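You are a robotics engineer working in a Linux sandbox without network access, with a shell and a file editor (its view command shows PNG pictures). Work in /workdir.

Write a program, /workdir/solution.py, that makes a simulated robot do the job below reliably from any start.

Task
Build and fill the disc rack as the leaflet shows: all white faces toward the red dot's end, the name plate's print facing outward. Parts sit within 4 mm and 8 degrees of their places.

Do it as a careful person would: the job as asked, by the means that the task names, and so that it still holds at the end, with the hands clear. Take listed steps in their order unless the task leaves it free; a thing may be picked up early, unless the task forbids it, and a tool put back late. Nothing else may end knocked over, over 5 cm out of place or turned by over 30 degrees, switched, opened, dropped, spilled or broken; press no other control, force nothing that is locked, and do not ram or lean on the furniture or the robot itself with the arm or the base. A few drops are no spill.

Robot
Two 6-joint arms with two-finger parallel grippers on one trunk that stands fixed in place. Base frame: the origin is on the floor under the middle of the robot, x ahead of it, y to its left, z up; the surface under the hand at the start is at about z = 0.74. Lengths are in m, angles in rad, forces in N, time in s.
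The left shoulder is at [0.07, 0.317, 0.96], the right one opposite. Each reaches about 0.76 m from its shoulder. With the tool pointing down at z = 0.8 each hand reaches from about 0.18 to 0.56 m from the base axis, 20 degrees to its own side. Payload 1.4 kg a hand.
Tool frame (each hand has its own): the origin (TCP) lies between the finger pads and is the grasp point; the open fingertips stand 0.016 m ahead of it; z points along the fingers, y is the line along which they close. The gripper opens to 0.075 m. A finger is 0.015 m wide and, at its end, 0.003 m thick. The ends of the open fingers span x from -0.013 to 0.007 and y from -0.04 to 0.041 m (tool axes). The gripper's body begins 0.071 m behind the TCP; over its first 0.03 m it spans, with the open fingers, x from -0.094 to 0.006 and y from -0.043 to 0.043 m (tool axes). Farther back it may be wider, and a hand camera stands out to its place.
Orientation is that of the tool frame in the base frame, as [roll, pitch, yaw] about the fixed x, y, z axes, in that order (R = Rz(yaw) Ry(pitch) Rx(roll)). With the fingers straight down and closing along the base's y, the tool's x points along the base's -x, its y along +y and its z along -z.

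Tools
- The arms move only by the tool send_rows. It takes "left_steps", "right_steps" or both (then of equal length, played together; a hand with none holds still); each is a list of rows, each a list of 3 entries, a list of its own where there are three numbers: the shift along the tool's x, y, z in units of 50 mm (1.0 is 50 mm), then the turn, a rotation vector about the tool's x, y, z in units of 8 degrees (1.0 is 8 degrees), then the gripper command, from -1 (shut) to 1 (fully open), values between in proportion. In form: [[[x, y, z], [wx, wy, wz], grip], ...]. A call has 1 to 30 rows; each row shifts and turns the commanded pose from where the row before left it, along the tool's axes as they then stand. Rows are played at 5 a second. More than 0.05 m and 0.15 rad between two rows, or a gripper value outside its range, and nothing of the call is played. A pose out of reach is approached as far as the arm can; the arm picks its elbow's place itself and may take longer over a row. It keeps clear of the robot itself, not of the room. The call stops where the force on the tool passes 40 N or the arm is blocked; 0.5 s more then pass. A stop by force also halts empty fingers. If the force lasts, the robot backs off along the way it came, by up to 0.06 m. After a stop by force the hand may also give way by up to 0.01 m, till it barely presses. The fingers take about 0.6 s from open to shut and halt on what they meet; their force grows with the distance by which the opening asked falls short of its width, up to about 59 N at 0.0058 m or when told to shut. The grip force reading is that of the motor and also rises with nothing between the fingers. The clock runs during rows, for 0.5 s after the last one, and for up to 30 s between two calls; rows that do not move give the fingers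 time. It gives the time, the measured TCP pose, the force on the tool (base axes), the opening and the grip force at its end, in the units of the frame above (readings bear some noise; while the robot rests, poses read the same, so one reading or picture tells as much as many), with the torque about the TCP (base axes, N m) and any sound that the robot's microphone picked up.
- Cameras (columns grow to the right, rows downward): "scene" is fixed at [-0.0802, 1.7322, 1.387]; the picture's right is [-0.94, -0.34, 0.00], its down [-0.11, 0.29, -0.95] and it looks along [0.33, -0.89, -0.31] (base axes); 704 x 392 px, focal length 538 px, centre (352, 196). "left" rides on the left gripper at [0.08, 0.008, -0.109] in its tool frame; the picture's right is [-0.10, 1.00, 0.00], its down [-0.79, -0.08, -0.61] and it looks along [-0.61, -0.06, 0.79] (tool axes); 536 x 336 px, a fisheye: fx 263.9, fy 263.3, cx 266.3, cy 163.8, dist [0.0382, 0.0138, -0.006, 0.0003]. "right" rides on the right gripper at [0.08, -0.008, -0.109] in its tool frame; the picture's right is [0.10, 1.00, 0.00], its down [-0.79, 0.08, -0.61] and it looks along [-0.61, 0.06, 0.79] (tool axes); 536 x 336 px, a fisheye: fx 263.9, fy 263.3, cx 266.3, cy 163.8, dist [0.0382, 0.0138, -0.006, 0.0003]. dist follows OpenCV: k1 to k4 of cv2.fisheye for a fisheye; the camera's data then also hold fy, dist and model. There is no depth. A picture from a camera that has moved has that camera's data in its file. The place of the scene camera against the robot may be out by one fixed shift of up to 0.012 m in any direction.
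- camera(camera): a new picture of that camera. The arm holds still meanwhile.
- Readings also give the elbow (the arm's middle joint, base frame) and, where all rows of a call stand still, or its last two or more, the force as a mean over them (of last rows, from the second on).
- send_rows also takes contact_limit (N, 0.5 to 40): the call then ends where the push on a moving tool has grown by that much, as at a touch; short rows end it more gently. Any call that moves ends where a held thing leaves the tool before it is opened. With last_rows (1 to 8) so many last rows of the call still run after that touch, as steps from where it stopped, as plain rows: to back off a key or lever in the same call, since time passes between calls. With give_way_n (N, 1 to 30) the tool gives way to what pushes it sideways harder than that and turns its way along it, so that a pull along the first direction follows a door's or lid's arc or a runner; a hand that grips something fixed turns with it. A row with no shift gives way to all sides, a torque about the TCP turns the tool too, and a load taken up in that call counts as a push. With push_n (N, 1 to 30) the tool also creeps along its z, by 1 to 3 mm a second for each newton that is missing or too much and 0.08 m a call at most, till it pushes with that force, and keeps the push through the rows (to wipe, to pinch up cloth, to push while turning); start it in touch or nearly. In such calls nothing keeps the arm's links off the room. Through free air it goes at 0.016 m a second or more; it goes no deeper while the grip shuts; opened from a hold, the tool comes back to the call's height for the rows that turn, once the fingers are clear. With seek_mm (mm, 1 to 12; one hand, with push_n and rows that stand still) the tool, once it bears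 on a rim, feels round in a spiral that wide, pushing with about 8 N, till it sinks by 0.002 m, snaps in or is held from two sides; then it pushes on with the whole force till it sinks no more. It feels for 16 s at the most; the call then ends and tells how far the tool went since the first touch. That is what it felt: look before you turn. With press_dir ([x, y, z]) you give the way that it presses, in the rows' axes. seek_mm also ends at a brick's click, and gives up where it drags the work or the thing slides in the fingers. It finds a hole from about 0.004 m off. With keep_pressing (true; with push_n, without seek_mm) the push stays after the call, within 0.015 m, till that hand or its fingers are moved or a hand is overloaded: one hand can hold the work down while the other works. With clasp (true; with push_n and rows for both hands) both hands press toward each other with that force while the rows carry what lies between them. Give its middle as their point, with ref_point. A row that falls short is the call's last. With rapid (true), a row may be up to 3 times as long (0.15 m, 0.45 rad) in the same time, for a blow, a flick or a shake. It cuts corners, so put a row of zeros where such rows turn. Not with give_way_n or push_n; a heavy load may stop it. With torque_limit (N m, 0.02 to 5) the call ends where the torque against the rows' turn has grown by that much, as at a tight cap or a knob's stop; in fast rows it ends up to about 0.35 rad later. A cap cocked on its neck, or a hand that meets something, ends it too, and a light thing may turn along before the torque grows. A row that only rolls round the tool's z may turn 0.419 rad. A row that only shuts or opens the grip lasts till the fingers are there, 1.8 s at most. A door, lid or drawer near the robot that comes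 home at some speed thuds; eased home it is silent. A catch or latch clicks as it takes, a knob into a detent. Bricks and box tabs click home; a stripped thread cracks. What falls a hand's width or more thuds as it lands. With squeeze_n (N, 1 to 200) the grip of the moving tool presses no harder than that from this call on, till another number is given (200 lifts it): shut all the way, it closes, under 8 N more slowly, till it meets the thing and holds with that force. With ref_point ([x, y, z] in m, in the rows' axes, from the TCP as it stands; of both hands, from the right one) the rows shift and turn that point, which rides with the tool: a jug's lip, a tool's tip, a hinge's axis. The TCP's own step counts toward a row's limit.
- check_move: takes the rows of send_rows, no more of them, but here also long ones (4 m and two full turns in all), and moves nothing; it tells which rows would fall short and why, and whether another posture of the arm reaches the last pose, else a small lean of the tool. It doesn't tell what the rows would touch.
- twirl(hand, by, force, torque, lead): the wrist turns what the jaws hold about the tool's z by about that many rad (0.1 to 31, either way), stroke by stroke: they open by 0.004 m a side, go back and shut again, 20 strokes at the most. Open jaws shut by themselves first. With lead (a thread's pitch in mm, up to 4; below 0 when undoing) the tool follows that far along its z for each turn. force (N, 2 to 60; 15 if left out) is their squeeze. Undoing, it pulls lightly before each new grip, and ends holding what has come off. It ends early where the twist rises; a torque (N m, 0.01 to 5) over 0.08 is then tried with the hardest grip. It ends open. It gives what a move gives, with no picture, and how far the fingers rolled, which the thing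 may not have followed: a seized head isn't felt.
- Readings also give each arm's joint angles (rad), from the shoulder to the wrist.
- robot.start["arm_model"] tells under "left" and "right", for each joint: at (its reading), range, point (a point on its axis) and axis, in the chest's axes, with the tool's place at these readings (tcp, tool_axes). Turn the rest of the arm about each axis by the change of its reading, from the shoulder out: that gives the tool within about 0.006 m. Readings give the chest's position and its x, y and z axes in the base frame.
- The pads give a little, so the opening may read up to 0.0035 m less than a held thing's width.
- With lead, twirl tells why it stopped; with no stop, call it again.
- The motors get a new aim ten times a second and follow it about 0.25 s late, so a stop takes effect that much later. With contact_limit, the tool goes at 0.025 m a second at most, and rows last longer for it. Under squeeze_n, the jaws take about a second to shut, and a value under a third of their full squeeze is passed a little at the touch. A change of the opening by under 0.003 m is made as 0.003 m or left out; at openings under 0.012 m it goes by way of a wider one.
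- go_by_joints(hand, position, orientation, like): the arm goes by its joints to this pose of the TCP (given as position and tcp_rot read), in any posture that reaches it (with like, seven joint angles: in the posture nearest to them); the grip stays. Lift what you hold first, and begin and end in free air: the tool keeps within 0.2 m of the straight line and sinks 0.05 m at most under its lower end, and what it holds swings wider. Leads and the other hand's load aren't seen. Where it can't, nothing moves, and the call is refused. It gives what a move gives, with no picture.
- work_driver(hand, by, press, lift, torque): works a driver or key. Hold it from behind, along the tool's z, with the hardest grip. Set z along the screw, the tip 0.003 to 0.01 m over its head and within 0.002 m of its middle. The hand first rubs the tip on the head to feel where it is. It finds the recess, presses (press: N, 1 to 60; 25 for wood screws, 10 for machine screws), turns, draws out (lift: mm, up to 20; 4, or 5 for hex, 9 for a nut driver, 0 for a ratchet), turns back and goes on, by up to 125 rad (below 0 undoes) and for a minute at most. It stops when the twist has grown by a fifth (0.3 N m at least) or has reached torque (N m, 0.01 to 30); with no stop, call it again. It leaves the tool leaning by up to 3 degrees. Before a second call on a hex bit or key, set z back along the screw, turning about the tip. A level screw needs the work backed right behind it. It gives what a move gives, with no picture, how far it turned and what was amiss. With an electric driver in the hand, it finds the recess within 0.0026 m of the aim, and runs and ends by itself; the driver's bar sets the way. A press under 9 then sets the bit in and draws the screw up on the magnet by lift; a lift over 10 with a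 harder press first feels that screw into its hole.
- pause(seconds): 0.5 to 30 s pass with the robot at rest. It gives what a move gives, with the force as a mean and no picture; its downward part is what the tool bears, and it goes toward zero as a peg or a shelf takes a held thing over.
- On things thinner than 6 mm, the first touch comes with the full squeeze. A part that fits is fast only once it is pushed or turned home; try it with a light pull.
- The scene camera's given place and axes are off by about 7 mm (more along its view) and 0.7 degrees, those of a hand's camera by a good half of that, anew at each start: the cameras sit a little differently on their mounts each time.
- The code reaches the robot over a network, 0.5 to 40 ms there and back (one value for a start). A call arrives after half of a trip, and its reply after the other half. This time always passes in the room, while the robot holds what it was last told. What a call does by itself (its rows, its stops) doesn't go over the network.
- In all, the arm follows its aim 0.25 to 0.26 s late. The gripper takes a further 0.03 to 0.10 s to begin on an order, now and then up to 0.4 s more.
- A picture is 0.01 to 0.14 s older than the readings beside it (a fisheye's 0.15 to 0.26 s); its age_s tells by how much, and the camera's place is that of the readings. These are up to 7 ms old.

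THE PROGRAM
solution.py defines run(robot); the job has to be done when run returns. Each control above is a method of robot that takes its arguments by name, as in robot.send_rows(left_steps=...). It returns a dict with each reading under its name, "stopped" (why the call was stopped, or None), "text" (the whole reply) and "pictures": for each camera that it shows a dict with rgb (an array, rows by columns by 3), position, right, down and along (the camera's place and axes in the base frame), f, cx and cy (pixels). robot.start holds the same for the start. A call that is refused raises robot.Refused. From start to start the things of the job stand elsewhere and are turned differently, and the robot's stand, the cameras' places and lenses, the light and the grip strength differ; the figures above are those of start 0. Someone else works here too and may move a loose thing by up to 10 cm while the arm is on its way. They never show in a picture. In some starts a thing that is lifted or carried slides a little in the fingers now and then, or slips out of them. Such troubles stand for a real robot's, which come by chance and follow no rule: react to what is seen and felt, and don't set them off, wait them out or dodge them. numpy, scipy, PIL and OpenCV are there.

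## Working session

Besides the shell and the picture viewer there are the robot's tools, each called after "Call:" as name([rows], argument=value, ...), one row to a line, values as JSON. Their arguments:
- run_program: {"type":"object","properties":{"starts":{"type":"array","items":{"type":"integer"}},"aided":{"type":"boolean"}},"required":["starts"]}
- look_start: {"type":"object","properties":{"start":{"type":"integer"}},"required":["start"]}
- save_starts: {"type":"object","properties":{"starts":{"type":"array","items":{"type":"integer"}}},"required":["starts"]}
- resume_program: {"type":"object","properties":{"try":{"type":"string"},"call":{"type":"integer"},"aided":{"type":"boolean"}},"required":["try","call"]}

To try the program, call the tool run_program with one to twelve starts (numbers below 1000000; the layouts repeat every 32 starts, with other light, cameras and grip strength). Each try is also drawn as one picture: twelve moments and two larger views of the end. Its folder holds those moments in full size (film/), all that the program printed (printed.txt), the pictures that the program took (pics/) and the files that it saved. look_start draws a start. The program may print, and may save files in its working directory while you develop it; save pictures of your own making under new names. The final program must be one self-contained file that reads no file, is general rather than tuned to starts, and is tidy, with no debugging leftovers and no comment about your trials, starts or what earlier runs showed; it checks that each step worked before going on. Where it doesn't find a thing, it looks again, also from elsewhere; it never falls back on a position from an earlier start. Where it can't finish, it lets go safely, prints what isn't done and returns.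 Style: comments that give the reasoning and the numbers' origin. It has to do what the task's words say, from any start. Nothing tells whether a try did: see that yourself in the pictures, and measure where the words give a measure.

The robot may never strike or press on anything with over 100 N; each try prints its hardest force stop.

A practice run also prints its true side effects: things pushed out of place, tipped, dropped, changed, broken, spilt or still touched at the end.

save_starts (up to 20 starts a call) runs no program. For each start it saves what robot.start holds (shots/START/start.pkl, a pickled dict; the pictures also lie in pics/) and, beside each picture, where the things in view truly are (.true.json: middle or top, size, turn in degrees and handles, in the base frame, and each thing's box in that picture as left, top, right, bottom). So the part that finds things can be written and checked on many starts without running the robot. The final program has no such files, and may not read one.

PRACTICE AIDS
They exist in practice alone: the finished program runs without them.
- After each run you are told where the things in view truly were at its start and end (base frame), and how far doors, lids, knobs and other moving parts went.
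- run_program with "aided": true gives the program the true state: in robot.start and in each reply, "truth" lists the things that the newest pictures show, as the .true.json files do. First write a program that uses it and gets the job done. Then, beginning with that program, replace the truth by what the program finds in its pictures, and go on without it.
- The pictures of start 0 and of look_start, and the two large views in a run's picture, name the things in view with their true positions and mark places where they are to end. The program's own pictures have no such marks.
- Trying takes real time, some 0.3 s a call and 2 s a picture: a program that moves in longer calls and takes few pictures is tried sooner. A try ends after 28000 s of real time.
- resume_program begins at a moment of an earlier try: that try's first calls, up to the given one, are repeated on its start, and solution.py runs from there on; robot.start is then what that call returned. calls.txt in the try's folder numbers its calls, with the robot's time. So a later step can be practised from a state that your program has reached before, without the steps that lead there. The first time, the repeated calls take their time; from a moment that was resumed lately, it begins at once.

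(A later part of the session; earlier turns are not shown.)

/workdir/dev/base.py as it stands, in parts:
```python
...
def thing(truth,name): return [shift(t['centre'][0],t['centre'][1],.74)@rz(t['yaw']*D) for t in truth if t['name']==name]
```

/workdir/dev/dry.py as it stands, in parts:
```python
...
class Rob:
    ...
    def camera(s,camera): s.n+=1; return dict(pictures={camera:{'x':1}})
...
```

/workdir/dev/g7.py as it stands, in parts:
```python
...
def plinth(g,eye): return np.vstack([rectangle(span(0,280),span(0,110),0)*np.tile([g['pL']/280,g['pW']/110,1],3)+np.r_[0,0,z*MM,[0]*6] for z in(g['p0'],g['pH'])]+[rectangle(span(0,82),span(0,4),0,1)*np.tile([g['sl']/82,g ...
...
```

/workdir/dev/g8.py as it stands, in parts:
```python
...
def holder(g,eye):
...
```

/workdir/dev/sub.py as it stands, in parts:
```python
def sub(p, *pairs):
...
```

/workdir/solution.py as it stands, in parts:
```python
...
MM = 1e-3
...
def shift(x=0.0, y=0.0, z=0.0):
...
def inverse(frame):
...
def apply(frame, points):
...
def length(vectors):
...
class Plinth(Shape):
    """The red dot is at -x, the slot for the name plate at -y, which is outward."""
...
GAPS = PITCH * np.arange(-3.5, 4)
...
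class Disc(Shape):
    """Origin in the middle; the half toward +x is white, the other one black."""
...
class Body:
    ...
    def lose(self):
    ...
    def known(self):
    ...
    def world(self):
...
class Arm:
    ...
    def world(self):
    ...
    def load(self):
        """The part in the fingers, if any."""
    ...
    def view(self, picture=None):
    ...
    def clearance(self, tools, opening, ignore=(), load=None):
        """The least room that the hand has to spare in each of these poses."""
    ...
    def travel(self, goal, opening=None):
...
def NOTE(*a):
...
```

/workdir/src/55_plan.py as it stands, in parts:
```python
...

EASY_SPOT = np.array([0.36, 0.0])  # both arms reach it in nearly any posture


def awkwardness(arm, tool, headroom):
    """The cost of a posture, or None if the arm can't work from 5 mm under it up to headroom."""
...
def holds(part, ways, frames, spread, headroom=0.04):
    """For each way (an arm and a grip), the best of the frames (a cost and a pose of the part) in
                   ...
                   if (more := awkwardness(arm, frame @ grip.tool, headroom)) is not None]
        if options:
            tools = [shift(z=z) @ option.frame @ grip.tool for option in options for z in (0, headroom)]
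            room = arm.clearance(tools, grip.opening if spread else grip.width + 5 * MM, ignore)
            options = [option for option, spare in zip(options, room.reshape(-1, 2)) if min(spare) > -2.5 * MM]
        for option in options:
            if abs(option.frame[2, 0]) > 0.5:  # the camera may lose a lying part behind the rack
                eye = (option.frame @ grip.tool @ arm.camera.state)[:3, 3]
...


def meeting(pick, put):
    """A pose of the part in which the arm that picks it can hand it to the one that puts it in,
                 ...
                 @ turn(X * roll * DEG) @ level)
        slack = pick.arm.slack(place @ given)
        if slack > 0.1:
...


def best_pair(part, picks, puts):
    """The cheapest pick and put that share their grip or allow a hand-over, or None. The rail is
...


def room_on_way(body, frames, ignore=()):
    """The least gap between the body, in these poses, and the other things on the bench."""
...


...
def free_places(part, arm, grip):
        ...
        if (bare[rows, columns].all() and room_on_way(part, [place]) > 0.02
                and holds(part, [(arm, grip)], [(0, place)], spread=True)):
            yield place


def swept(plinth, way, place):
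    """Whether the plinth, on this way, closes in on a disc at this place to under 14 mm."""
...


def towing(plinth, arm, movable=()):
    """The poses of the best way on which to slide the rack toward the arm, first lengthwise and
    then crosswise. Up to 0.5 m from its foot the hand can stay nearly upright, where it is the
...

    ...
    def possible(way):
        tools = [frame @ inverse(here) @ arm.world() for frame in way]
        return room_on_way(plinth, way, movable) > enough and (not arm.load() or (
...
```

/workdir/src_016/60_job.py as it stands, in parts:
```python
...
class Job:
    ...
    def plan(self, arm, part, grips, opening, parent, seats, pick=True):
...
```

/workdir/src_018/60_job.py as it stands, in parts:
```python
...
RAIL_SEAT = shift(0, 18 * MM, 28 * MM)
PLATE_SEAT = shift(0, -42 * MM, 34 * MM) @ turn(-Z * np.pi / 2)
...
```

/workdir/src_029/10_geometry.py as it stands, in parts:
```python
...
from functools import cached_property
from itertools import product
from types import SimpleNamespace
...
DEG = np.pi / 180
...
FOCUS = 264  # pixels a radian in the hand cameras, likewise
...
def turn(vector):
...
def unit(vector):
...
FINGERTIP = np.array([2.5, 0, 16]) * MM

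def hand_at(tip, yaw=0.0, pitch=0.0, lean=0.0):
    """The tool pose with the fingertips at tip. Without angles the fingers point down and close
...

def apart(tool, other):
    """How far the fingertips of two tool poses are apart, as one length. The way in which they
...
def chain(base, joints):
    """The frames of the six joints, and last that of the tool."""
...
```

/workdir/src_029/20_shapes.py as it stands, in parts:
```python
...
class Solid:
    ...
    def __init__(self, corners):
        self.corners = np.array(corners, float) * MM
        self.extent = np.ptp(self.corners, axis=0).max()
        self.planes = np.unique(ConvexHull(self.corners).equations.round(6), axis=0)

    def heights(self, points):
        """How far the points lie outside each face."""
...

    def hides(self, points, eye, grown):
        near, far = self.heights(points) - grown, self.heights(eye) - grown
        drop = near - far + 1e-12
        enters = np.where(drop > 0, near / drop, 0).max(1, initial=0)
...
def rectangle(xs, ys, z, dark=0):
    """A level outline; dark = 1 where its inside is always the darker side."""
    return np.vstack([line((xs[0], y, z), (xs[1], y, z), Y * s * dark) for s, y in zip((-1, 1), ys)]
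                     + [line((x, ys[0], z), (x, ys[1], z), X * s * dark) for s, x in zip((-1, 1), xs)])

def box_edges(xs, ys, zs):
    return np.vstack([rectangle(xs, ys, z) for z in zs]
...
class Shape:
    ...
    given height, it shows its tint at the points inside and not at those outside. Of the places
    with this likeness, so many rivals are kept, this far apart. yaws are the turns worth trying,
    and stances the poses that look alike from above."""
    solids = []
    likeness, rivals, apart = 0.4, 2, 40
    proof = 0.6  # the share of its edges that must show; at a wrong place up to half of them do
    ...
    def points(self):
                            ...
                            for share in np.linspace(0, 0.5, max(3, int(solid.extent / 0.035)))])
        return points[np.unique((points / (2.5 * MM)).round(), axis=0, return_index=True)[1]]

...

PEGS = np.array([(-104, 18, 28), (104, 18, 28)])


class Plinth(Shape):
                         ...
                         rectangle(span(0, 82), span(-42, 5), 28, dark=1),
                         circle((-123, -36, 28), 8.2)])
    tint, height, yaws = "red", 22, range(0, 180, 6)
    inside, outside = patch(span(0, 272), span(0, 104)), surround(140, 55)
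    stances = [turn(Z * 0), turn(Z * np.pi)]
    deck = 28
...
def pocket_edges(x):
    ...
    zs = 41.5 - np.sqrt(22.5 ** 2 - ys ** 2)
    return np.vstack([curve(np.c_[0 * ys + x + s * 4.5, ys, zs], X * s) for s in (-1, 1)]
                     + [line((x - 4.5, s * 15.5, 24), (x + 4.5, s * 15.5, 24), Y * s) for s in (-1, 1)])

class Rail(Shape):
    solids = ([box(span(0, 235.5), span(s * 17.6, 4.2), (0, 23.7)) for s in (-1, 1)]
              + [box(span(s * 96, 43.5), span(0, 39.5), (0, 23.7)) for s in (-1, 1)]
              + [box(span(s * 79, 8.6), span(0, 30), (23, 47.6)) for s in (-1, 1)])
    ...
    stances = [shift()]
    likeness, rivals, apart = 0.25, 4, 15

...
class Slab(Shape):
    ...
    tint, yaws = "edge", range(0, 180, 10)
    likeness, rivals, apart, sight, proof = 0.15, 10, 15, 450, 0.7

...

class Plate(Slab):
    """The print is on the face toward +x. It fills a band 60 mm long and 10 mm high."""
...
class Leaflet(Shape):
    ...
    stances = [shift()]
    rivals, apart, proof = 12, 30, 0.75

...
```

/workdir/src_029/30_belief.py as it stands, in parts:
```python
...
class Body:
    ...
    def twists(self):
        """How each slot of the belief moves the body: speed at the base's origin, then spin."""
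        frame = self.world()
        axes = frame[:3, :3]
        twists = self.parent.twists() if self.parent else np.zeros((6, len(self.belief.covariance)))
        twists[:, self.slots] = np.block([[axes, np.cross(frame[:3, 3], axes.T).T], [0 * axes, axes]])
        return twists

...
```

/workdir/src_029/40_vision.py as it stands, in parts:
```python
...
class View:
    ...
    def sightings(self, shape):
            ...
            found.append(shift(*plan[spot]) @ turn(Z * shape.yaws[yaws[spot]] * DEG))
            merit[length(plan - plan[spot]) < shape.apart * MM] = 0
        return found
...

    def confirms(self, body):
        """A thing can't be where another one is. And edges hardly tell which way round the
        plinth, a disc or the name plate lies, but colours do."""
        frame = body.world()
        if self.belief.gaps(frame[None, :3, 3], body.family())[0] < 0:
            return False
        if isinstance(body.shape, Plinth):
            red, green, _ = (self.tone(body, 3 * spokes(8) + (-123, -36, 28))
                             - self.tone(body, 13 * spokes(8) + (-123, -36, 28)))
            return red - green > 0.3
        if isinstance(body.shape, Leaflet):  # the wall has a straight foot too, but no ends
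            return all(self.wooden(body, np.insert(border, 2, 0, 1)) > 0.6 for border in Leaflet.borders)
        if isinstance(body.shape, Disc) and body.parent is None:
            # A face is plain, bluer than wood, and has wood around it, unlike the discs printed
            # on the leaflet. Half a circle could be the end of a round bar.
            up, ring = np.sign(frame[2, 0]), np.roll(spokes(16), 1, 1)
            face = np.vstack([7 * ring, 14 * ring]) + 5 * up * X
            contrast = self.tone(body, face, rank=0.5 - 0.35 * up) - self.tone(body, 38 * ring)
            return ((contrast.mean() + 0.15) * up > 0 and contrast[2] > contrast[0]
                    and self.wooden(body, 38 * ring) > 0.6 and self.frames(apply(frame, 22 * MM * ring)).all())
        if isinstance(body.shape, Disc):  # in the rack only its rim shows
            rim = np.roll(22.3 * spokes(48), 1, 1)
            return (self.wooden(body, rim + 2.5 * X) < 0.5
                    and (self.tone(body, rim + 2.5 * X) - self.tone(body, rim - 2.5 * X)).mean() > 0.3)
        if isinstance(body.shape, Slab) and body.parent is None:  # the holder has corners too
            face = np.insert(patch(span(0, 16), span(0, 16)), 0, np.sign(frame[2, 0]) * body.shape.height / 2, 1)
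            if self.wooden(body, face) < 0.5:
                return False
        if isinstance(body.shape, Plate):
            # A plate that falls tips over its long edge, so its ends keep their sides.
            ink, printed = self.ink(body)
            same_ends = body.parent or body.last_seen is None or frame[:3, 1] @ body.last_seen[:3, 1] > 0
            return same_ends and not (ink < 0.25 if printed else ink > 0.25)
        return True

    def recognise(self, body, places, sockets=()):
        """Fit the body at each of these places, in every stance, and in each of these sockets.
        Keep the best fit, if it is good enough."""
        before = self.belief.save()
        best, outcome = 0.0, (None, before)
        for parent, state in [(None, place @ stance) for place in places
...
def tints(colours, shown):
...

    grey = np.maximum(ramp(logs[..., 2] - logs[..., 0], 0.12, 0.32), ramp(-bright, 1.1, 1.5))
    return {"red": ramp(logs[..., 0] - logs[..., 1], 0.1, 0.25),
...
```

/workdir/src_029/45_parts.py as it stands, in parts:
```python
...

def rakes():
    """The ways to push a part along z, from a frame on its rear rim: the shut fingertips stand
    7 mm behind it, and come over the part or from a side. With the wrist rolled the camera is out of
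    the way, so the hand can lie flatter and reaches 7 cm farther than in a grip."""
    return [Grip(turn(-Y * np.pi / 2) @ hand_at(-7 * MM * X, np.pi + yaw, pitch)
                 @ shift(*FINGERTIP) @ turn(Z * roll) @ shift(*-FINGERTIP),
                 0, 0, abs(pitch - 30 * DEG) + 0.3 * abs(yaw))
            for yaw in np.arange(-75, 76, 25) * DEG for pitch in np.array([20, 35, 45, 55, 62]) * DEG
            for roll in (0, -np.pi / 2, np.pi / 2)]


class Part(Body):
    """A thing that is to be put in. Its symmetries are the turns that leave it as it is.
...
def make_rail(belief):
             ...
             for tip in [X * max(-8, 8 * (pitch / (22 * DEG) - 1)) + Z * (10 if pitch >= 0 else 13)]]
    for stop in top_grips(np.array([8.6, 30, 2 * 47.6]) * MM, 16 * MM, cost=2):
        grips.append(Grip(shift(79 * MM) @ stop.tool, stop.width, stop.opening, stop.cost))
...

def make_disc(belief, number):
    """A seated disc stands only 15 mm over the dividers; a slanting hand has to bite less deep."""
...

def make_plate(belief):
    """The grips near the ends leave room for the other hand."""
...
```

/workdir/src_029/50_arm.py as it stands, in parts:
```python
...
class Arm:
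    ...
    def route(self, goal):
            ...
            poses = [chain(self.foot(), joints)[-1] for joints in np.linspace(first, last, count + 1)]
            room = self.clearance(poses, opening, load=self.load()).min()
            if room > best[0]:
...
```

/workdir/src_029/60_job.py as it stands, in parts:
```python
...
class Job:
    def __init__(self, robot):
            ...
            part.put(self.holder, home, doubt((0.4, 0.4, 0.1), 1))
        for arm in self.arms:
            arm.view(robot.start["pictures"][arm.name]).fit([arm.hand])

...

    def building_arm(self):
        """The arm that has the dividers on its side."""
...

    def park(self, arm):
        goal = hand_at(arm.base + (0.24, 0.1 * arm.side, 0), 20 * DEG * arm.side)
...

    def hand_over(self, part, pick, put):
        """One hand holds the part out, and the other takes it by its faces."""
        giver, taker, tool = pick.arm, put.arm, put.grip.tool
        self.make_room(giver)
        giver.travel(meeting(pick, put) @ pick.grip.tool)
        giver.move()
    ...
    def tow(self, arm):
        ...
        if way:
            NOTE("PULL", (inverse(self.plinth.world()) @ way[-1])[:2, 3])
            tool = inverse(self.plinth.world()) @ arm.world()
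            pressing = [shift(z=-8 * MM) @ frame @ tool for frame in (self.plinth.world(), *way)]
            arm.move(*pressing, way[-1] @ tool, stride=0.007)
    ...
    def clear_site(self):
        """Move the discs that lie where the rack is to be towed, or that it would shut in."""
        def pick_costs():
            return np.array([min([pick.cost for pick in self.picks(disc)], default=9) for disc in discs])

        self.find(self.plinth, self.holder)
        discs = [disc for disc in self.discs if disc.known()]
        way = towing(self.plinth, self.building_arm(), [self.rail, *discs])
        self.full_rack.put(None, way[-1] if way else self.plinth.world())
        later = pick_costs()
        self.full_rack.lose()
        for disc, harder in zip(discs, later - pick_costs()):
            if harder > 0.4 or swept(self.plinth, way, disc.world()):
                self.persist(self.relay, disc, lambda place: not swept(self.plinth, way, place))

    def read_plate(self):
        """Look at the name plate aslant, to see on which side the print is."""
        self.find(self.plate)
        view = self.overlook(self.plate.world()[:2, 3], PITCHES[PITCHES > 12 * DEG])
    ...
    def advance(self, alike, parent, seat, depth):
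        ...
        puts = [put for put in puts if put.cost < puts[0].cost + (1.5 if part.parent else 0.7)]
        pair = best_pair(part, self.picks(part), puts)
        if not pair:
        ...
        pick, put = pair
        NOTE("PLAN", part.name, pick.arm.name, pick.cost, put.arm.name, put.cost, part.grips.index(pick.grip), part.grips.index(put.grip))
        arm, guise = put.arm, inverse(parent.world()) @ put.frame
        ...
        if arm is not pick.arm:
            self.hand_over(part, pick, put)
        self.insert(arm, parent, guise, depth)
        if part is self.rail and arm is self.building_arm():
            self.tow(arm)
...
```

```bash
cd /workdir/dev && python3 - <<'EOF'
from sub import sub
sub('src/55_plan.py',
('''def best_pair(part, picks, puts):''','''def room_on_way'''),
'''def best_plan(part, picks, puts):
    """The cheapest pick and put that share their grip or allow a hand-over, with the place of that
    hand-over; or None. The rail is too long to be swung about between the hands."""
    def cost(pair):
        return pair[0].cost + pair[1].cost + 3 * (pair[0].arm is not pair[1].arm)

    for pick, put in sorted(product(picks, puts), key=cost):
        if pick.arm is put.arm:
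            if pick.grip is put.grip:
                return pick, put, None
        elif not isinstance(part.shape, Rail) and (place := meeting(pick, put)) is not None:
            return pick, put, place
    return None


''',
('''def swept(plinth, way, place):''','''def towing'''),
'''def swept(way, place):
    """Whether the plinth, on this way, closes in on a disc at this place to under 14 mm."""
    gaps = Plinth().gaps(np.array([(inverse(frame) @ place)[:3, 3] for frame in way]))
    return gaps.min() < min(gaps[0] - 2 * MM, Disc.size[1] / 2 + 14 * MM)


''',
('''    """The poses of the best way on which''',None),
'''    """The plinth's poses, from the present one on, on the best way to slide it toward the arm:
    first lengthwise, then crosswise. Up to 0.5 m from its foot the hand can stay nearly upright,
    where it is the most exact, and past 0.51 m it can't put the name plate in. Under x = 0.4 its
    camera meets the shelf. Starting at all has to gain 2 cm, and so has each disc in the way."""
    here = plinth.world()
    sockets = np.vstack([PLATE_SEAT[:3, 3], apply(RAIL_SEAT, GAPS[:, None] * X * MM)])
    discs = [thing.world() for thing in movable if isinstance(thing.shape, Disc)]
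    enough = min(room_on_way(plinth, [here], movable), 0.012) - 3 * MM

    def cost(step):
        ends = apply(here @ shift(*step), sockets)[:, :2]
        spans = length(ends - arm.base[:2])
        return (max(spans.max(), 0.5) + 3 * max(spans[0], 0.51) - min(ends[:, 0].min(), 0.4)
                + 0.15 * abs(step).sum() + 0.02 * step.any())

    def hand_follows(way):
        tools = [frame @ inverse(here) @ arm.world() for frame in way[1:]]
        return (min(map(arm.slack, tools)) > 0
                and arm.clearance(tools, arm.opening, [plinth]).min() > -2.5 * MM)

    least, best = cost(np.zeros(2)), [here]
    for step in sorted(np.array(list(product(range(-8, 9), range(-12, 13)))) * 0.02, key=cost):
        if cost(step) >= least:
            break
        way, corner = [here], step * (1, 0)
        for start, end in ((0 * step, corner), (corner, step)):
            legs = np.linspace(start, end, 1 + round(length(end - start) / 0.02))
            way += [here @ shift(*leg) for leg in legs[1:]]
        total = cost(step) + 0.02 * sum(swept(way, disc) for disc in discs)
        if (total < least and room_on_way(plinth, way, movable) > enough
                and (not arm.load() or hand_follows(way))):
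            least, best = total, way
    return best


''')
sub('src/60_job.py',
('''    def building_arm(self):''','''    def park('''),'',
'''        for arm in self.arms:
            arm.view(robot.start''','''        self.builder = None  # the arm that has the dividers on its side
        for arm in self.arms:
            arm.view(robot.start''',
'''    def hand_over(self, part, pick, put):
        """One hand holds the part out, and the other takes it by its faces."""''',
'''    def hand_over(self, part, pick, put, held_out):
        """One hand holds the part out in this pose, and the other takes it by its faces."""''',
'giver.travel(meeting(pick, put) @ pick.grip.tool)','giver.travel(held_out @ pick.grip.tool)',
'''        if way:
            NOTE("PULL"''','''        if len(way) > 1:
            NOTE("PULL"''',
'for frame in (self.plinth.world(), *way)]','for frame in way]',
('''        def pick_costs():''','''    def read_plate'''),
'''        def pick_costs():
            return np.array([min([9] + [pick.cost for pick in self.picks(disc)]) for disc in discs])

        self.find(self.plinth, self.holder)
        self.builder = self.nearer_arm(self.holder.world()[:2, 3])
        discs = [disc for disc in self.discs if disc.known()]
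        way = towing(self.plinth, self.builder, [self.rail, *discs])
        self.full_rack.put(None, way[-1])
        later = pick_costs()
        self.full_rack.lose()
        in_the_way = [disc for disc, harder in zip(discs, later - pick_costs())
                      if harder > 0.4 or swept(way, disc.world())]
        for disc in in_the_way:
            self.persist(self.relay, disc, lambda place: not swept(way, place))

''',
('''        pair = best_pair(part, self.picks(part), puts)''','''        NOTE("PLAN"'''),
'''        plan = best_plan(part, self.picks(part), puts)
        if not plan:
            self.relay(part, lambda place: best_plan(
                part, [pick for pick in self.picks(part, place) if pick.cost < 1], puts))
            return None
        pick, put, held_out = plan
''',
'self.hand_over(part, pick, put)','self.hand_over(part, pick, put, held_out)',
'arm is self.building_arm():','arm is self.builder:')
EOF
cd .. && ./build.sh final && awk 'length>100{print FILENAME":"FNR": "$0}' src/[0-8]*.py | grep -v NOTE | sed 's/^src.//' ; python3 -m pyflakes solution.py
```

```text
1874 solution.py
20_shapes.py:52:                      + [line((x, ys[0], z), (x, ys[1], z), X * s * dark) for s, x in zip((-1, 1), xs)])
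20_shapes.py:66:     return curve(centre + radius * spokes(count), dark * (spokes(count)[1:] + spokes(count)[:-1]) / 2)
20_shapes.py:78:     return np.array(list(product(np.arange(xs[0], xs[1] + 0.1, 2), np.arange(ys[0], ys[1] + 0.1, 2))))
20_shapes.py:104:         points = np.vstack([(solid.corners[:, None] * share + solid.corners * (1 - share)).reshape(-1, 3)
20_shapes.py:113:             near = ((points > solid.corners.min(0) - 0.04) & (points < solid.corners.max(0) + 0.04)).all(-1)
20_shapes.py:136:         feet = [peg + side * 4 * unit(np.cross(Z, eye / MM - peg)) for peg in PEGS for side in (-1, 1)]
20_shapes.py:150:                      + [line((x - 4.5, s * 15.5, 24), (x + 4.5, s * 15.5, 24), Y * s) for s in (-1, 1)])
20_shapes.py:206:         self.inside, *beside = (rectangle(span(0, size[2] + more), span(0, size[1] + more), 0)[:, :2] / MM
20_shapes.py:235:             return (toward * rim[:, 6:]).sum(1) * 5 * MM * FOCUS > pixels * length(toward) * abs(toward[:, 2])
20_shapes.py:249:         edges = np.vstack(rims + [seam] + [line(flank - 5 * Z, flank + 5 * Z) for flank in flanks] * 2)
20_shapes.py:263:     borders = [patch(span(0, 412), (-12, -8))] + [patch(span(x, 30), (-10, 20)) for x in (-240, 240)]
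30_belief.py:68:     or None while it is lost. Its sockets are the places (a parent and a pose) in which it may sit."""
30_belief.py:90:         self.loosen(doubt(shift_mm * (1 - up), turn_degrees * up * (not isinstance(self.shape, Disc))))
30_belief.py:106:         twists[:, self.slots] = np.block([[axes, np.cross(frame[:3, 3], axes.T).T], [0 * axes, axes]])
40_vision.py:79:         lens = np.stack([self.pixels(points + 1e-5 * axis) - pixels for axis in (X, Y, Z)], 2) / 1e-5
40_vision.py:90:         """For each sample: how far along its normal the likeliest edge is, and how clear (0 to 1)."""
40_vision.py:100:         offsets = steps[2:-2] + 0.25 * (before - after) / np.minimum(before - 2 * here + after, -1e-9)
40_vision.py:117:         pixels, normals, weights = samples.pixels[picked], samples.normals[picked], samples.weights[picked]
40_vision.py:125:             slopes = sum(self.slopes[k][rows, columns] * np.float32(normals[:, k, None]) for k in (0, 1))
40_vision.py:141:         Kalman update). Gives their support; if that is under need, nothing changes and it gives 0."""
40_vision.py:186:                 plan[body.shape.gaps(apply(inverse(body.world()), plan)) < 1 * MM, 2] += body.shape.deck * MM
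40_vision.py:240:             return all(self.wooden(body, np.insert(border, 2, 0, 1)) > 0.6 for border in Leaflet.borders)
40_vision.py:248:                     and self.wooden(body, 38 * ring) > 0.6 and self.frames(apply(frame, 22 * MM * ring)).all())
40_vision.py:252:                     and (self.tone(body, rim + 2.5 * X) - self.tone(body, rim - 2.5 * X)).mean() > 0.3)
40_vision.py:254:             face = np.insert(patch(span(0, 16), span(0, 16)), 0, np.sign(frame[2, 0]) * body.shape.height / 2, 1)
40_vision.py:260:             same_ends = body.parent or body.last_seen is None or frame[:3, 1] @ body.last_seen[:3, 1] > 0
40_vision.py:286:     """Wood has a log ratio of red to blue of about 0.5; paper and paint stay under 0.15 in any cast."""
40_vision.py:306:             "edge": ramp(length(np.dstack(np.gradient(logs @ CONTRASTS, axis=(0, 1)))), FAINT, CLEAR)}
45_parts.py:9: # The places in the rail's frame. The half turn brings a disc's white face (+x) round to the red dot (-x).
45_parts.py:45:     7 mm behind it, and come over the part or from a side. With the wrist rolled the camera is out of
45_parts.py:50:             for yaw in np.arange(-75, 76, 25) * DEG for pitch in np.array([20, 35, 45, 55, 62]) * DEG
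45_parts.py:68:     grips = [Grip(turn(Z * np.pi / 2) @ hand_at(tip * MM, 0, pitch), 30 * MM, 34 * MM, abs(pitch - 12 * DEG))
45_parts.py:70:              for tip in [X * max(-8, 8 * (pitch / (22 * DEG) - 1)) + Z * (10 if pitch >= 0 else 13)]]
45_parts.py:78:     return Part(belief, f"divider no. {number}", shape, [turn(axis * np.pi) for axis in (0 * X, X, Y, Z)],
45_parts.py:84:     grips = (top_grips(Disc.size, 13 * MM, pitches=[0]) + top_grips(Disc.size, 9 * MM, pitches=[0], cost=0.5)
45_parts.py:86:     return Part(belief, f"disc no. {number}", Disc(), [turn(X * spin * DEG) for spin in range(0, 360, 10)], grips)
45_parts.py:94:         grips += top_grips(shape.size, 11 * MM, end * 25 * MM, cost=0.3) + edge_grips(shape.size, Y * end, 28 * MM)
50_arm.py:19:     as they are known; its state is the offsets, the play, the sag and the rest of the foot's shift."""
50_arm.py:42:         self.belief.loosen(self.slots, np.r_[JOINT_OFFSET, JOINT_PLAY, 0.03, [3 * MM] * 3], kept=0.0)
50_arm.py:67:         return self.state[:6] + self.state[6:12] + np.eye(6)[3] * self.state[12] * self.lever(joints)
50_arm.py:93:         return View(self.camera, picture or self.robot.camera(camera=self.name)["pictures"][self.name])
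50_arm.py:193:         for up, lifts in product((Z, Z + X / 2), sorted(product((0, 0.04, 0.09, 0.15), repeat=2), key=sum)):
50_arm.py:194:             first, last = (self.posture(shift(*up * lift) @ end) for lift, end in zip(lifts, (start, goal)))
50_arm.py:196:             poses = [chain(self.foot(), joints)[-1] for joints in np.linspace(first, last, count + 1)]
55_plan.py:32:             tools = [shift(z=z) @ option.frame @ grip.tool for option in options for z in (0, headroom)]
55_plan.py:34:             options = [option for option, spare in zip(options, room.reshape(-1, 2)) if min(spare) > -2.5 * MM]
55_plan.py:55:     for spot, yaw, tilt, roll in product(((0.32, 0, 0.88), (0.38, 0.04, 0.9), (0.3, 0.1, 0.88), (0.34, 0, 0.96)),
55_plan.py:57:         place = (shift(*np.array(spot) * (1, pick.arm.side, 1)) @ turn(Z * yaw * DEG) @ turn(Y * tilt * DEG)
55_plan.py:66:         if all(way.arm.clearance([place @ way.grip.tool], 0.064, ignore)[0] > 0.015 for way in (pick, put)):
55_plan.py:104:     spots = sorted(BENCH[12:26:2, 18:64:2].reshape(-1, 3), key=lambda spot: length(spot[:2] - EASY_SPOT))
55_plan.py:109:         rows, columns, _ = ((apply(place, part.shape.points) - BENCH[0, 0]) / CELL).round().astype(int).T
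60_job.py:8:     (0.42, 0.3), (0.42, -0.12), (0.24, -0.08), (0.24, 0.22), (0.62, -0.08), (0.42, 0.55), (0.4, -0.38),
60_job.py:25:     return doubt(np.where(closing, 0.2, np.where(out, slide_mm, 0.5)), np.where(closing, 1.5 * slide_mm, 0.4))
60_job.py:74:         arm.travel(max(tools, key=lambda tool: min(arm.slack(tool), 0.03)), None if arm.load() else 0.015)
60_job.py:86:         loose = [thing for thing in self.things if thing.known() and thing.parent is None and thing is not self.leaflet]
60_job.py:99:         lost = [disc for disc in lost if not (self.rail.known() and view.recognise(disc, [], disc.sockets))]
60_job.py:140:             # Parts rock a little in their sockets, so a filled rack fits less well than a lone thing.
60_job.py:189:             raise Setback(f"the {arm.name} hand stays {miss / MM:.0f} mm off its aim at the {body.name}")
60_job.py:204:         part.gripped = shift(miss[0, 3], 0, miss[2, 3]) @ turn(Y * turn_of(miss)) @ inverse(grip.tool)
60_job.py:234:         for place, within in ((outside, 15 * MM), (tool @ shift(z=-0.028), 4 * MM), (tool, 1.5 * MM)):
60_job.py:238:         giver.move(shift(*0.04 * taker.world()[:3, 2]) @ giver.world() @ shift(z=-0.04), stride=0.02)
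60_job.py:261:             arm.move(*(parent.world() @ place @ inverse(part.state) for place in places), stride=stride, rest=1)
60_job.py:266:             got = apply(inverse(parent.world()) @ part.world() @ inverse(seat), corner) - corner - Z * depth
60_job.py:280:                 if -got[2] < proof_mm * MM and rows is stages[0][1] and abs(got @ across) < 0.5 * MM:
60_job.py:285:                 # A part that is 10 mm in falls home when let go; pulled out, it could lift the rail.
60_job.py:293:             stray = 0.1 * MM * attempt * (np.cos(2.4 * attempt) * across + np.sin(2.4 * attempt) * along)
60_job.py:295:                                   + np.clip(got @ along, -5 * MM, 5 * MM) * along * (stages is STRAIGHT_IN))
60_job.py:334:         frames = [(60 * loss(0.05 * ahead), shift(*here[:3, 3] + ahead * (around @ (ahead - Z / 2)).min())
60_job.py:385:         leans = (0, -6, 6, -12, 12) if part is self.plate and place[2, 2] > 0.9 else (0,)  # its slot is wide
60_job.py:441:             return (not seated(part), part.parent not in (*self.arms, parent), not part.known(), part.fallen,
python3.13: No module named pyflakes
```

```bash
cd /workdir && rm -rf src_pre && cp -r src src_pre && cd dev && python3 - <<'EOF'
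from sub import sub
sub('src/20_shapes.py',
('''    return np.vstack([line((xs[0], y, z)''','''def box_edges'''),
'''    return np.vstack([edge for x, y, side in zip(xs, ys, (-dark, dark))
                      for edge in (line((xs[0], y, z), (xs[1], y, z), Y * side),
                                   line((x, ys[0], z), (x, ys[1], z), X * side))])


''',
'''    return curve(centre + radius * spokes(count), dark * (spokes(count)[1:] + spokes(count)[:-1]) / 2)
''','''    outward = spokes(count)
    return curve(centre + radius * outward, dark * (outward[1:] + outward[:-1]) / 2)
''',
'''    return np.array(list(product(np.arange(xs[0], xs[1] + 0.1, 2), np.arange(ys[0], ys[1] + 0.1, 2))))
''','''    return np.array(list(product(*(np.arange(low, high + 0.1, 2) for low, high in (xs, ys)))))
''',
'''so many rivals are kept, this far apart. yaws are the turns worth trying,
    and stances the poses that look alike from above."""''','''so many rivals are kept, at this spacing. yaws are the turns worth trying,
    and stances the poses that look alike from above."""''',
'likeness, rivals, apart = 0.4, 2, 40','likeness, rivals, spacing = 0.4, 2, 40',
'likeness, rivals, apart = 0.25, 4, 15','likeness, rivals, spacing = 0.25, 4, 15',
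'likeness, rivals, apart, sight','likeness, rivals, spacing, sight',
'rivals, apart, proof = 12','rivals, spacing, proof = 12',
('''        points = np.vstack([(solid.corners[:, None]''','''        return points[np.unique'''),
'''        points = np.array([one * share + other * (1 - share) for solid in self.solids
                           for share in np.linspace(0, 0.5, max(3, int(solid.extent / 0.035)))
                           for one, other in product(solid.corners, repeat=2)])
''' if 0 else '''        points = np.vstack([solid.filling() for solid in self.solids])
''',
'''        self.extent = np.ptp(self.corners, axis=0).max()
''','',
'''    def heights(self, points):''','''    def filling(self):
        """Points on the lines between all pairs of corners."""
        shares = np.linspace(0, 0.5, max(3, int(np.ptp(self.corners, axis=0).max() / 0.035)))
        return np.reshape([self.corners[:, None] * share + self.corners * (1 - share)
                           for share in shares], (-1, 3))

    def heights(self, points):''',
'''    def hides(self, points, eye, grown):
''','''    def hides(self, points, eye, grown):
        """Whether the line from each point to the eye has a stretch inside all faces."""
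''',
'''            near = ((points > solid.corners.min(0) - 0.04) & (points < solid.corners.max(0) + 0.04)).all(-1)
''','''            low, high = solid.corners.min(0) - 0.04, solid.corners.max(0) + 0.04
            near = ((low < points) & (points < high)).all(-1)
''',
'''        feet = [peg + side * 4 * unit(np.cross(Z, eye / MM - peg)) for peg in PEGS for side in (-1, 1)]
''','''        feet = [peg + radius * unit(np.cross(Z, eye / MM - peg))
                for peg in PEGS for radius in (-4, 4)]
''',
'''    stances = [turn(Z * 0), turn(Z * np.pi)]''','''    stances = [shift(), turn(Z * np.pi)]''',
('''    return np.vstack([curve(np.c_[0 * ys''','''class Rail'''),
'''    ribs = [curve(np.c_[0 * ys + x + s * 4.5, ys, zs], X * s) for s in (-1, 1)]
    ends = [line((x - 4.5, s * 15.5, 24), (x + 4.5, s * 15.5, 24), Y * s) for s in (-1, 1)]
    return np.vstack(ribs + ends)


''',
'''class Rail(Shape):
''','''class Rail(Shape):
    """Two side walls with the pockets between them; each end has a peg hole and an end stop."""
''',
('''        self.inside, *beside =''','''class Plate'''),
'''        self.inside, *beside = (
            rectangle(span(0, size[2] + more), span(0, size[1] + more), 0)[:, :2] / MM
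            for more in (0, 24, -12))
        self.outside = np.vstack(beside)


''',
'''            return (toward * rim[:, 6:]).sum(1) * 5 * MM * FOCUS > pixels * length(toward) * abs(toward[:, 2])
''','''            outward = (toward * rim[:, 6:]).sum(1)
            return outward * 5 * MM * FOCUS > pixels * length(toward) * abs(toward[:, 2])
''',
'''        edges = np.vstack(rims + [seam] + [line(flank - 5 * Z, flank + 5 * Z) for flank in flanks] * 2)
        return np.roll(edges.reshape(-1, 3, 3), 1, 2).reshape(-1, 9)
''','''        ends = [line(flank - 5 * Z, flank + 5 * Z) for flank in flanks] * 2
        return np.roll(np.vstack([*rims, seam, *ends]).reshape(-1, 3, 3), 1, 2).reshape(-1, 9)
''',
'''    borders = [patch(span(0, 412), (-12, -8))] + [patch(span(x, 30), (-10, 20)) for x in (-240, 240)]
''','''    borders = [patch(span(0, 412), (-12, -8)),
               patch(span(-240, 30), (-10, 20)), patch(span(240, 30), (-10, 20))]
''')
sub('src/30_belief.py',
'''or None while it is lost. Its sockets are the places (a parent and a pose) in which it may sit."""''',
'''or None while it is lost. Its sockets are the places (parent and pose) in which it may sit."""''',
'''        self.loosen(doubt(shift_mm * (1 - up), turn_degrees * up * (not isinstance(self.shape, Disc))))
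''','''        turn_degrees *= not isinstance(self.shape, Disc)
        self.loosen(doubt(shift_mm * (1 - up), turn_degrees * up))
''',
('''        frame = self.world()
        axes = frame[:3, :3]''','''        return twists'''),
'''        axes, origin = np.hsplit(self.world()[:3], [3])
        twists = self.parent.twists() if self.parent else np.zeros((6, len(self.belief.covariance)))
        twists[:, self.slots] = np.block([[axes, np.cross(origin, axes, axis=0)], [0 * axes, axes]])
''')
sub('src/40_vision.py',
'''        lens = np.stack([self.pixels(points + 1e-5 * axis) - pixels for axis in (X, Y, Z)], 2) / 1e-5
''','''        lens = np.dstack([self.pixels(points + 1e-5 * axis) - pixels for axis in (X, Y, Z)]) / 1e-5
''',
'''"""For each sample: how far along its normal the likeliest edge is, and how clear (0 to 1)."""''',
'''"""How far along each sample's normal the likeliest edge is, and how clear (0 to 1)."""''',
'''        offsets = steps[2:-2] + 0.25 * (before - after) / np.minimum(before - 2 * here + after, -1e-9)
''','''        bend = np.minimum(before - 2 * here + after, -1e-9)
        offsets = steps[2:-2] + 0.25 * (before - after) / bend  # the top of a parabola
''',
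'''        pixels, normals, weights = samples.pixels[picked], samples.normals[picked], samples.weights[picked]
''','''        pixels, weights = samples.pixels[picked], samples.weights[picked]
        normals = np.float32(samples.normals[picked])
''',
'''self.slopes[k][rows, columns] * np.float32(normals[:, k, None]) for''','''self.slopes[k][rows, columns] * normals[:, k, None] for''',
'''Kalman update). Gives their support; if that is under need, nothing changes and it gives 0."""''',
'''Kalman update). Gives their support; where that is under need, nothing changes and it is 0."""'''.replace('where that is under need, nothing changes and it is 0','under need, nothing changes and it gives 0'),
'''                plan[body.shape.gaps(apply(inverse(body.world()), plan)) < 1 * MM, 2] += body.shape.deck * MM
''','''                covered = body.shape.gaps(apply(inverse(body.world()), plan)) < 1 * MM
                plan[covered, 2] += body.shape.deck * MM
''',
'shape.apart * MM','shape.spacing * MM',
('''    def confirms(self, body):''','''    def recognise('''),
'''    def confirms(self, body):
        """A thing can't be where another one is. And edges hardly tell which way round the
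        plinth, a disc or the name plate lies, but colours do."""
        if self.belief.gaps(body.world()[None, :3, 3], body.family())[0] < 0:
            return False
        if isinstance(body.shape, Plinth):
            dot, around = (self.tone(body, RED_DOT + radius * spokes(8)) for radius in (3, 13))
            red, green, _ = dot - around
            return red - green > 0.3
        if isinstance(body.shape, Leaflet):  # the wall has a straight foot too, but no ends
            return all(self.wooden(body, np.insert(border, 2, 0, 1)) > 0.6
                       for border in Leaflet.borders)
        if isinstance(body.shape, Disc):
            return self.confirms_disc(body)
        return not isinstance(body.shape, Slab) or self.confirms_slab(body)

    def confirms_disc(self, disc):
        if disc.parent:  # in the rack only its rim shows, half white and half black
            white, black = (np.roll(22.3 * spokes(48), 1, 1) + x * X for x in (2.5, -2.5))
            return (self.wooden(disc, white) < 0.5
                    and (self.tone(disc, white) - self.tone(disc, black)).mean() > 0.3)
        # A face is plain, bluer than wood, and has wood around it, unlike the discs printed
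        # on the leaflet. Half a circle could be the end of a round bar.
        up, ring = np.sign(disc.world()[2, 0]), np.roll(spokes(16), 1, 1)
        face = np.vstack([7 * ring, 14 * ring]) + 5 * up * X
        contrast = self.tone(disc, face, rank=0.5 - 0.35 * up) - self.tone(disc, 38 * ring)
        return ((contrast.mean() + 0.15) * up > 0 and contrast[2] > contrast[0]
                and self.wooden(disc, 38 * ring) > 0.6
                and self.frames(apply(disc.world(), 22 * MM * ring)).all())

    def confirms_slab(self, slab):
        frame = slab.world()
        if slab.parent is None:  # the holder has corners too, but it is grey
            top = np.sign(frame[2, 0]) * slab.shape.height / 2
            if self.wooden(slab, np.insert(patch(span(0, 16), span(0, 16)), 0, top, 1)) < 0.5:
                return False
        if not isinstance(slab.shape, Plate):
            return True
        # A plate that falls tips over its long edge, so its ends keep their sides.
        same_ends = slab.parent or slab.last_seen is None or frame[:, 1] @ slab.last_seen[:, 1] > 0
        ink, printed = self.ink(slab)
        return same_ends and not (ink < 0.25 if printed else ink > 0.25)

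''',
'''"""Wood has a log ratio of red to blue of about 0.5; paper and paint stay under 0.15 in any cast."""''',
'''"""Wood has a log ratio of red to blue of about 0.5; paper and paint stay under 0.15."""''',
'''    grey = np.maximum(ramp(logs''','''    slopes = np.dstack(np.gradient(logs @ CONTRASTS, axis=(0, 1)))
    grey = np.maximum(ramp(logs''',
'''ramp(length(np.dstack(np.gradient(logs @ CONTRASTS, axis=(0, 1)))), FAINT, CLEAR)}''','''ramp(length(slopes), FAINT, CLEAR)}''')
sub('src/20_shapes.py','''PEGS = np.array([(-104, 18, 28), (104, 18, 28)])
''','''PEGS = np.array([(-104, 18, 28), (104, 18, 28)])
RED_DOT = (-123, -36, 28)
''','circle((-123, -36, 28), 8.2)','circle(RED_DOT, 8.2)')
sub('src/45_parts.py',
'''# The places in the rail's frame. The half turn brings a disc's white face (+x) round to the red dot (-x).
''','''# The places in the rail's frame. The half turn brings a disc's white face (+x) round to the red
# dot's end (-x).
''',
('''def rakes():''','''class Part('''),
'''def rakes():
    """The ways to push a part along z, from a frame on its rear rim: the shut fingertips stand
    7 mm behind it, and come over the part or from a side. With the wrist rolled the camera is out
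    of the way, so the hand can lie flatter and reaches 7 cm farther than in a grip."""
    angles = np.array(list(product(range(-75, 76, 25), (20, 35, 45, 55, 62), (0, -90, 90)))) * DEG
    return [Grip(turn(-Y * np.pi / 2) @ hand_at(-7 * MM * X, np.pi + yaw, pitch)
                 @ shift(*FINGERTIP) @ turn(Z * roll) @ shift(*-FINGERTIP),
                 0, 0, abs(pitch - 30 * DEG) + 0.3 * abs(yaw))
            for yaw, pitch, roll in angles]


''',
('''    grips = [Grip(turn(Z * np.pi / 2) @ hand_at(tip''','''    for stop in top_grips'''),
'''    grips = []
    for pitch in PITCHES[2:]:
        tip = X * max(-8, 8 * (pitch / (22 * DEG) - 1)) + Z * (10 if pitch >= 0 else 13)
        tool = turn(Z * np.pi / 2) @ hand_at(tip * MM, 0, pitch)
        grips.append(Grip(tool, 30 * MM, 34 * MM, abs(pitch - 12 * DEG)))
''',
('''    return Part(belief, f"divider no.''','''def make_disc'''),
'''    grips = top_grips(shape.size, 13 * MM) + edge_grips(shape.size, Z, 8 * MM)
    half_turns = [turn(axis * np.pi) for axis in (X, Y, Z)]
    return Part(belief, f"divider no. {number}", shape, [shift(), *half_turns], grips)


''',
('''    grips = (top_grips(Disc.size, 13''','''def make_plate'''),
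'''    grips = (top_grips(Disc.size, 13 * MM, pitches=[0])
             + top_grips(Disc.size, 9 * MM, pitches=[0], cost=0.5) + edge_grips(Disc.size, Z, 0))
    spins = [turn(X * spin * DEG) for spin in range(0, 360, 10)]
    return Part(belief, f"disc no. {number}", Disc(), spins, grips)


''',
'''        grips += top_grips(shape.size, 11 * MM, end * 25 * MM, cost=0.3) + edge_grips(shape.size, Y * end, 28 * MM)
''','''        grips += top_grips(shape.size, 11 * MM, end * 25 * MM, cost=0.3)
        grips += edge_grips(shape.size, Y * end, 28 * MM)
''')
sub('src/10_geometry.py',
('''def hand_at(tip''','''def apart('''),
'''def hand_at(tip, yaw=0.0, pitch=0.0):
    """The tool pose with the fingertips at tip. Without angles the fingers point down and close
    along y; pitch swings them toward +x about the closing line."""
    return shift(*tip) @ turn(Z * yaw) @ turn(Y * (np.pi - pitch)) @ shift(*-FINGERTIP)


''')
sub('src/50_arm.py',
'''as they are known; its state is the offsets, the play, the sag and the rest of the foot's shift."""''',
'''as they are known. Its state is the offsets, the play, the sag and a free shift of the foot."""''',
'''        self.belief.loosen(self.slots, np.r_[JOINT_OFFSET, JOINT_PLAY, 0.03, [3 * MM] * 3], kept=0.0)
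''','''        deviations = np.r_[JOINT_OFFSET, JOINT_PLAY, 0.03, [3 * MM] * 3]
        self.belief.loosen(self.slots, deviations, kept=0.0)
''',
'''        return self.state[:6] + self.state[6:12] + np.eye(6)[3] * self.state[12] * self.lever(joints)
''','''        sag = self.state[12] * self.lever(joints)
        return self.state[:6] + self.state[6:12] + (0, 0, 0, sag, 0, 0)
''',
'''        return View(self.camera, picture or self.robot.camera(camera=self.name)["pictures"][self.name])
''','''        picture = picture or self.robot.camera(camera=self.name)["pictures"][self.name]
        return View(self.camera, picture)
''',
('''        for up, lifts in product((Z, Z + X / 2)''','''            room = self.clearance(poses'''),
'''        heights = sorted(product((0, 0.04, 0.09, 0.15), repeat=2), key=sum)
        for up, lifts in product((Z, Z + X / 2), heights):
            first = self.posture(shift(*up * lifts[0]) @ start)
            last = self.posture(shift(*up * lifts[1]) @ goal)
            count = 2 + int(max(length(last - first) / 0.12, length((goal - start)[:3, 3]) / 0.03))
            poses = [chain(self.foot(), joints)[-1] for joints in np.linspace(first, last, count)]
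''')
sub('src/55_plan.py',
'''EASY_SPOT = np.array([0.36, 0.0])  # both arms reach it in nearly any posture
''','''EASY_SPOT = np.array([0.36, 0.0])  # both arms reach it in nearly any posture
MEETING_SPOTS = np.array([(0.32, 0, 0.88), (0.38, 0.04, 0.9), (0.3, 0.1, 0.88), (0.34, 0, 0.96)])
TIGHT = -2.5 * MM  # the least room at the end of an aimed move; the hand's model is a little stout
''',
('''        if options:
            tools = [shift(z=z)''','''        for option in options:
            if abs'''),
'''        if options:
            tools = [shift(z=z) @ option.frame @ grip.tool
                     for option in options for z in (0, headroom)]
            room = arm.clearance(tools, grip.opening if spread else grip.width + 5 * MM, ignore)
            options = list(compress(options, room.reshape(-1, 2).min(1) > TIGHT))
''',
('''    for spot, yaw, tilt, roll in product(((0.32''','''        slack = pick.arm.slack(place @ given)'''),
'''    for spot, yaw, tilt, roll in product(MEETING_SPOTS * (1, pick.arm.side, 1),
                                         range(-180, 180, 20), (-25, -10, 5), (-25, 0, 25)):
        place = (shift(*spot) @ turn(Z * yaw * DEG) @ turn(Y * tilt * DEG) @ turn(X * roll * DEG)
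                 @ level)
''',
'''        if all(way.arm.clearance([place @ way.grip.tool], 0.064, ignore)[0] > 0.015 for way in (pick, put)):
''','''        if all(way.arm.clearance([place @ way.grip.tool], 0.064, ignore)[0] > 0.015
               for way in (pick, put)):
''',
'''    spots = sorted(BENCH[12:26:2, 18:64:2].reshape(-1, 3), key=lambda spot: length(spot[:2] - EASY_SPOT))
''','''    spots = sorted(BENCH[12:26:2, 18:64:2].reshape(-1, 3),  # x from 0.24 to 0.48, y within 0.44
                   key=lambda spot: length(spot[:2] - EASY_SPOT))
''',
('''        rows, columns, _ = ((apply(place''','''                and holds(part, [(arm, grip)]'''),
'''        cells = ((apply(place, part.shape.points) - BENCH[0, 0]) / CELL).round().astype(int)
        if (bare[cells[:, 0], cells[:, 1]].all() and room_on_way(part, [place]) > 0.02
''',
'[plinth]).min() > -2.5 * MM)','[plinth]).min() > TIGHT)')
sub('src/10_geometry.py','from itertools import product','from itertools import compress, product')
EOF
grep -n "lean" ../src/*.py | cut -c1-120
```

```text
../src/20_shapes.py:267:    """An A3 sheet that leans back by 30 degrees on a flat foot, and faces the robot. The origin
../src/60_job.py:385:        leans = (0, -6, 6, -12, 12) if part is self.plate and place[2, 2] > 0.9 else (0,)  # its sl
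../src/60_job.py:386:        frames = [(abs(lean) / 12, place @ symmetry @ turn(Y * lean * DEG))
../src/60_job.py:387:                  for symmetry in part.symmetries for lean in leans]
```

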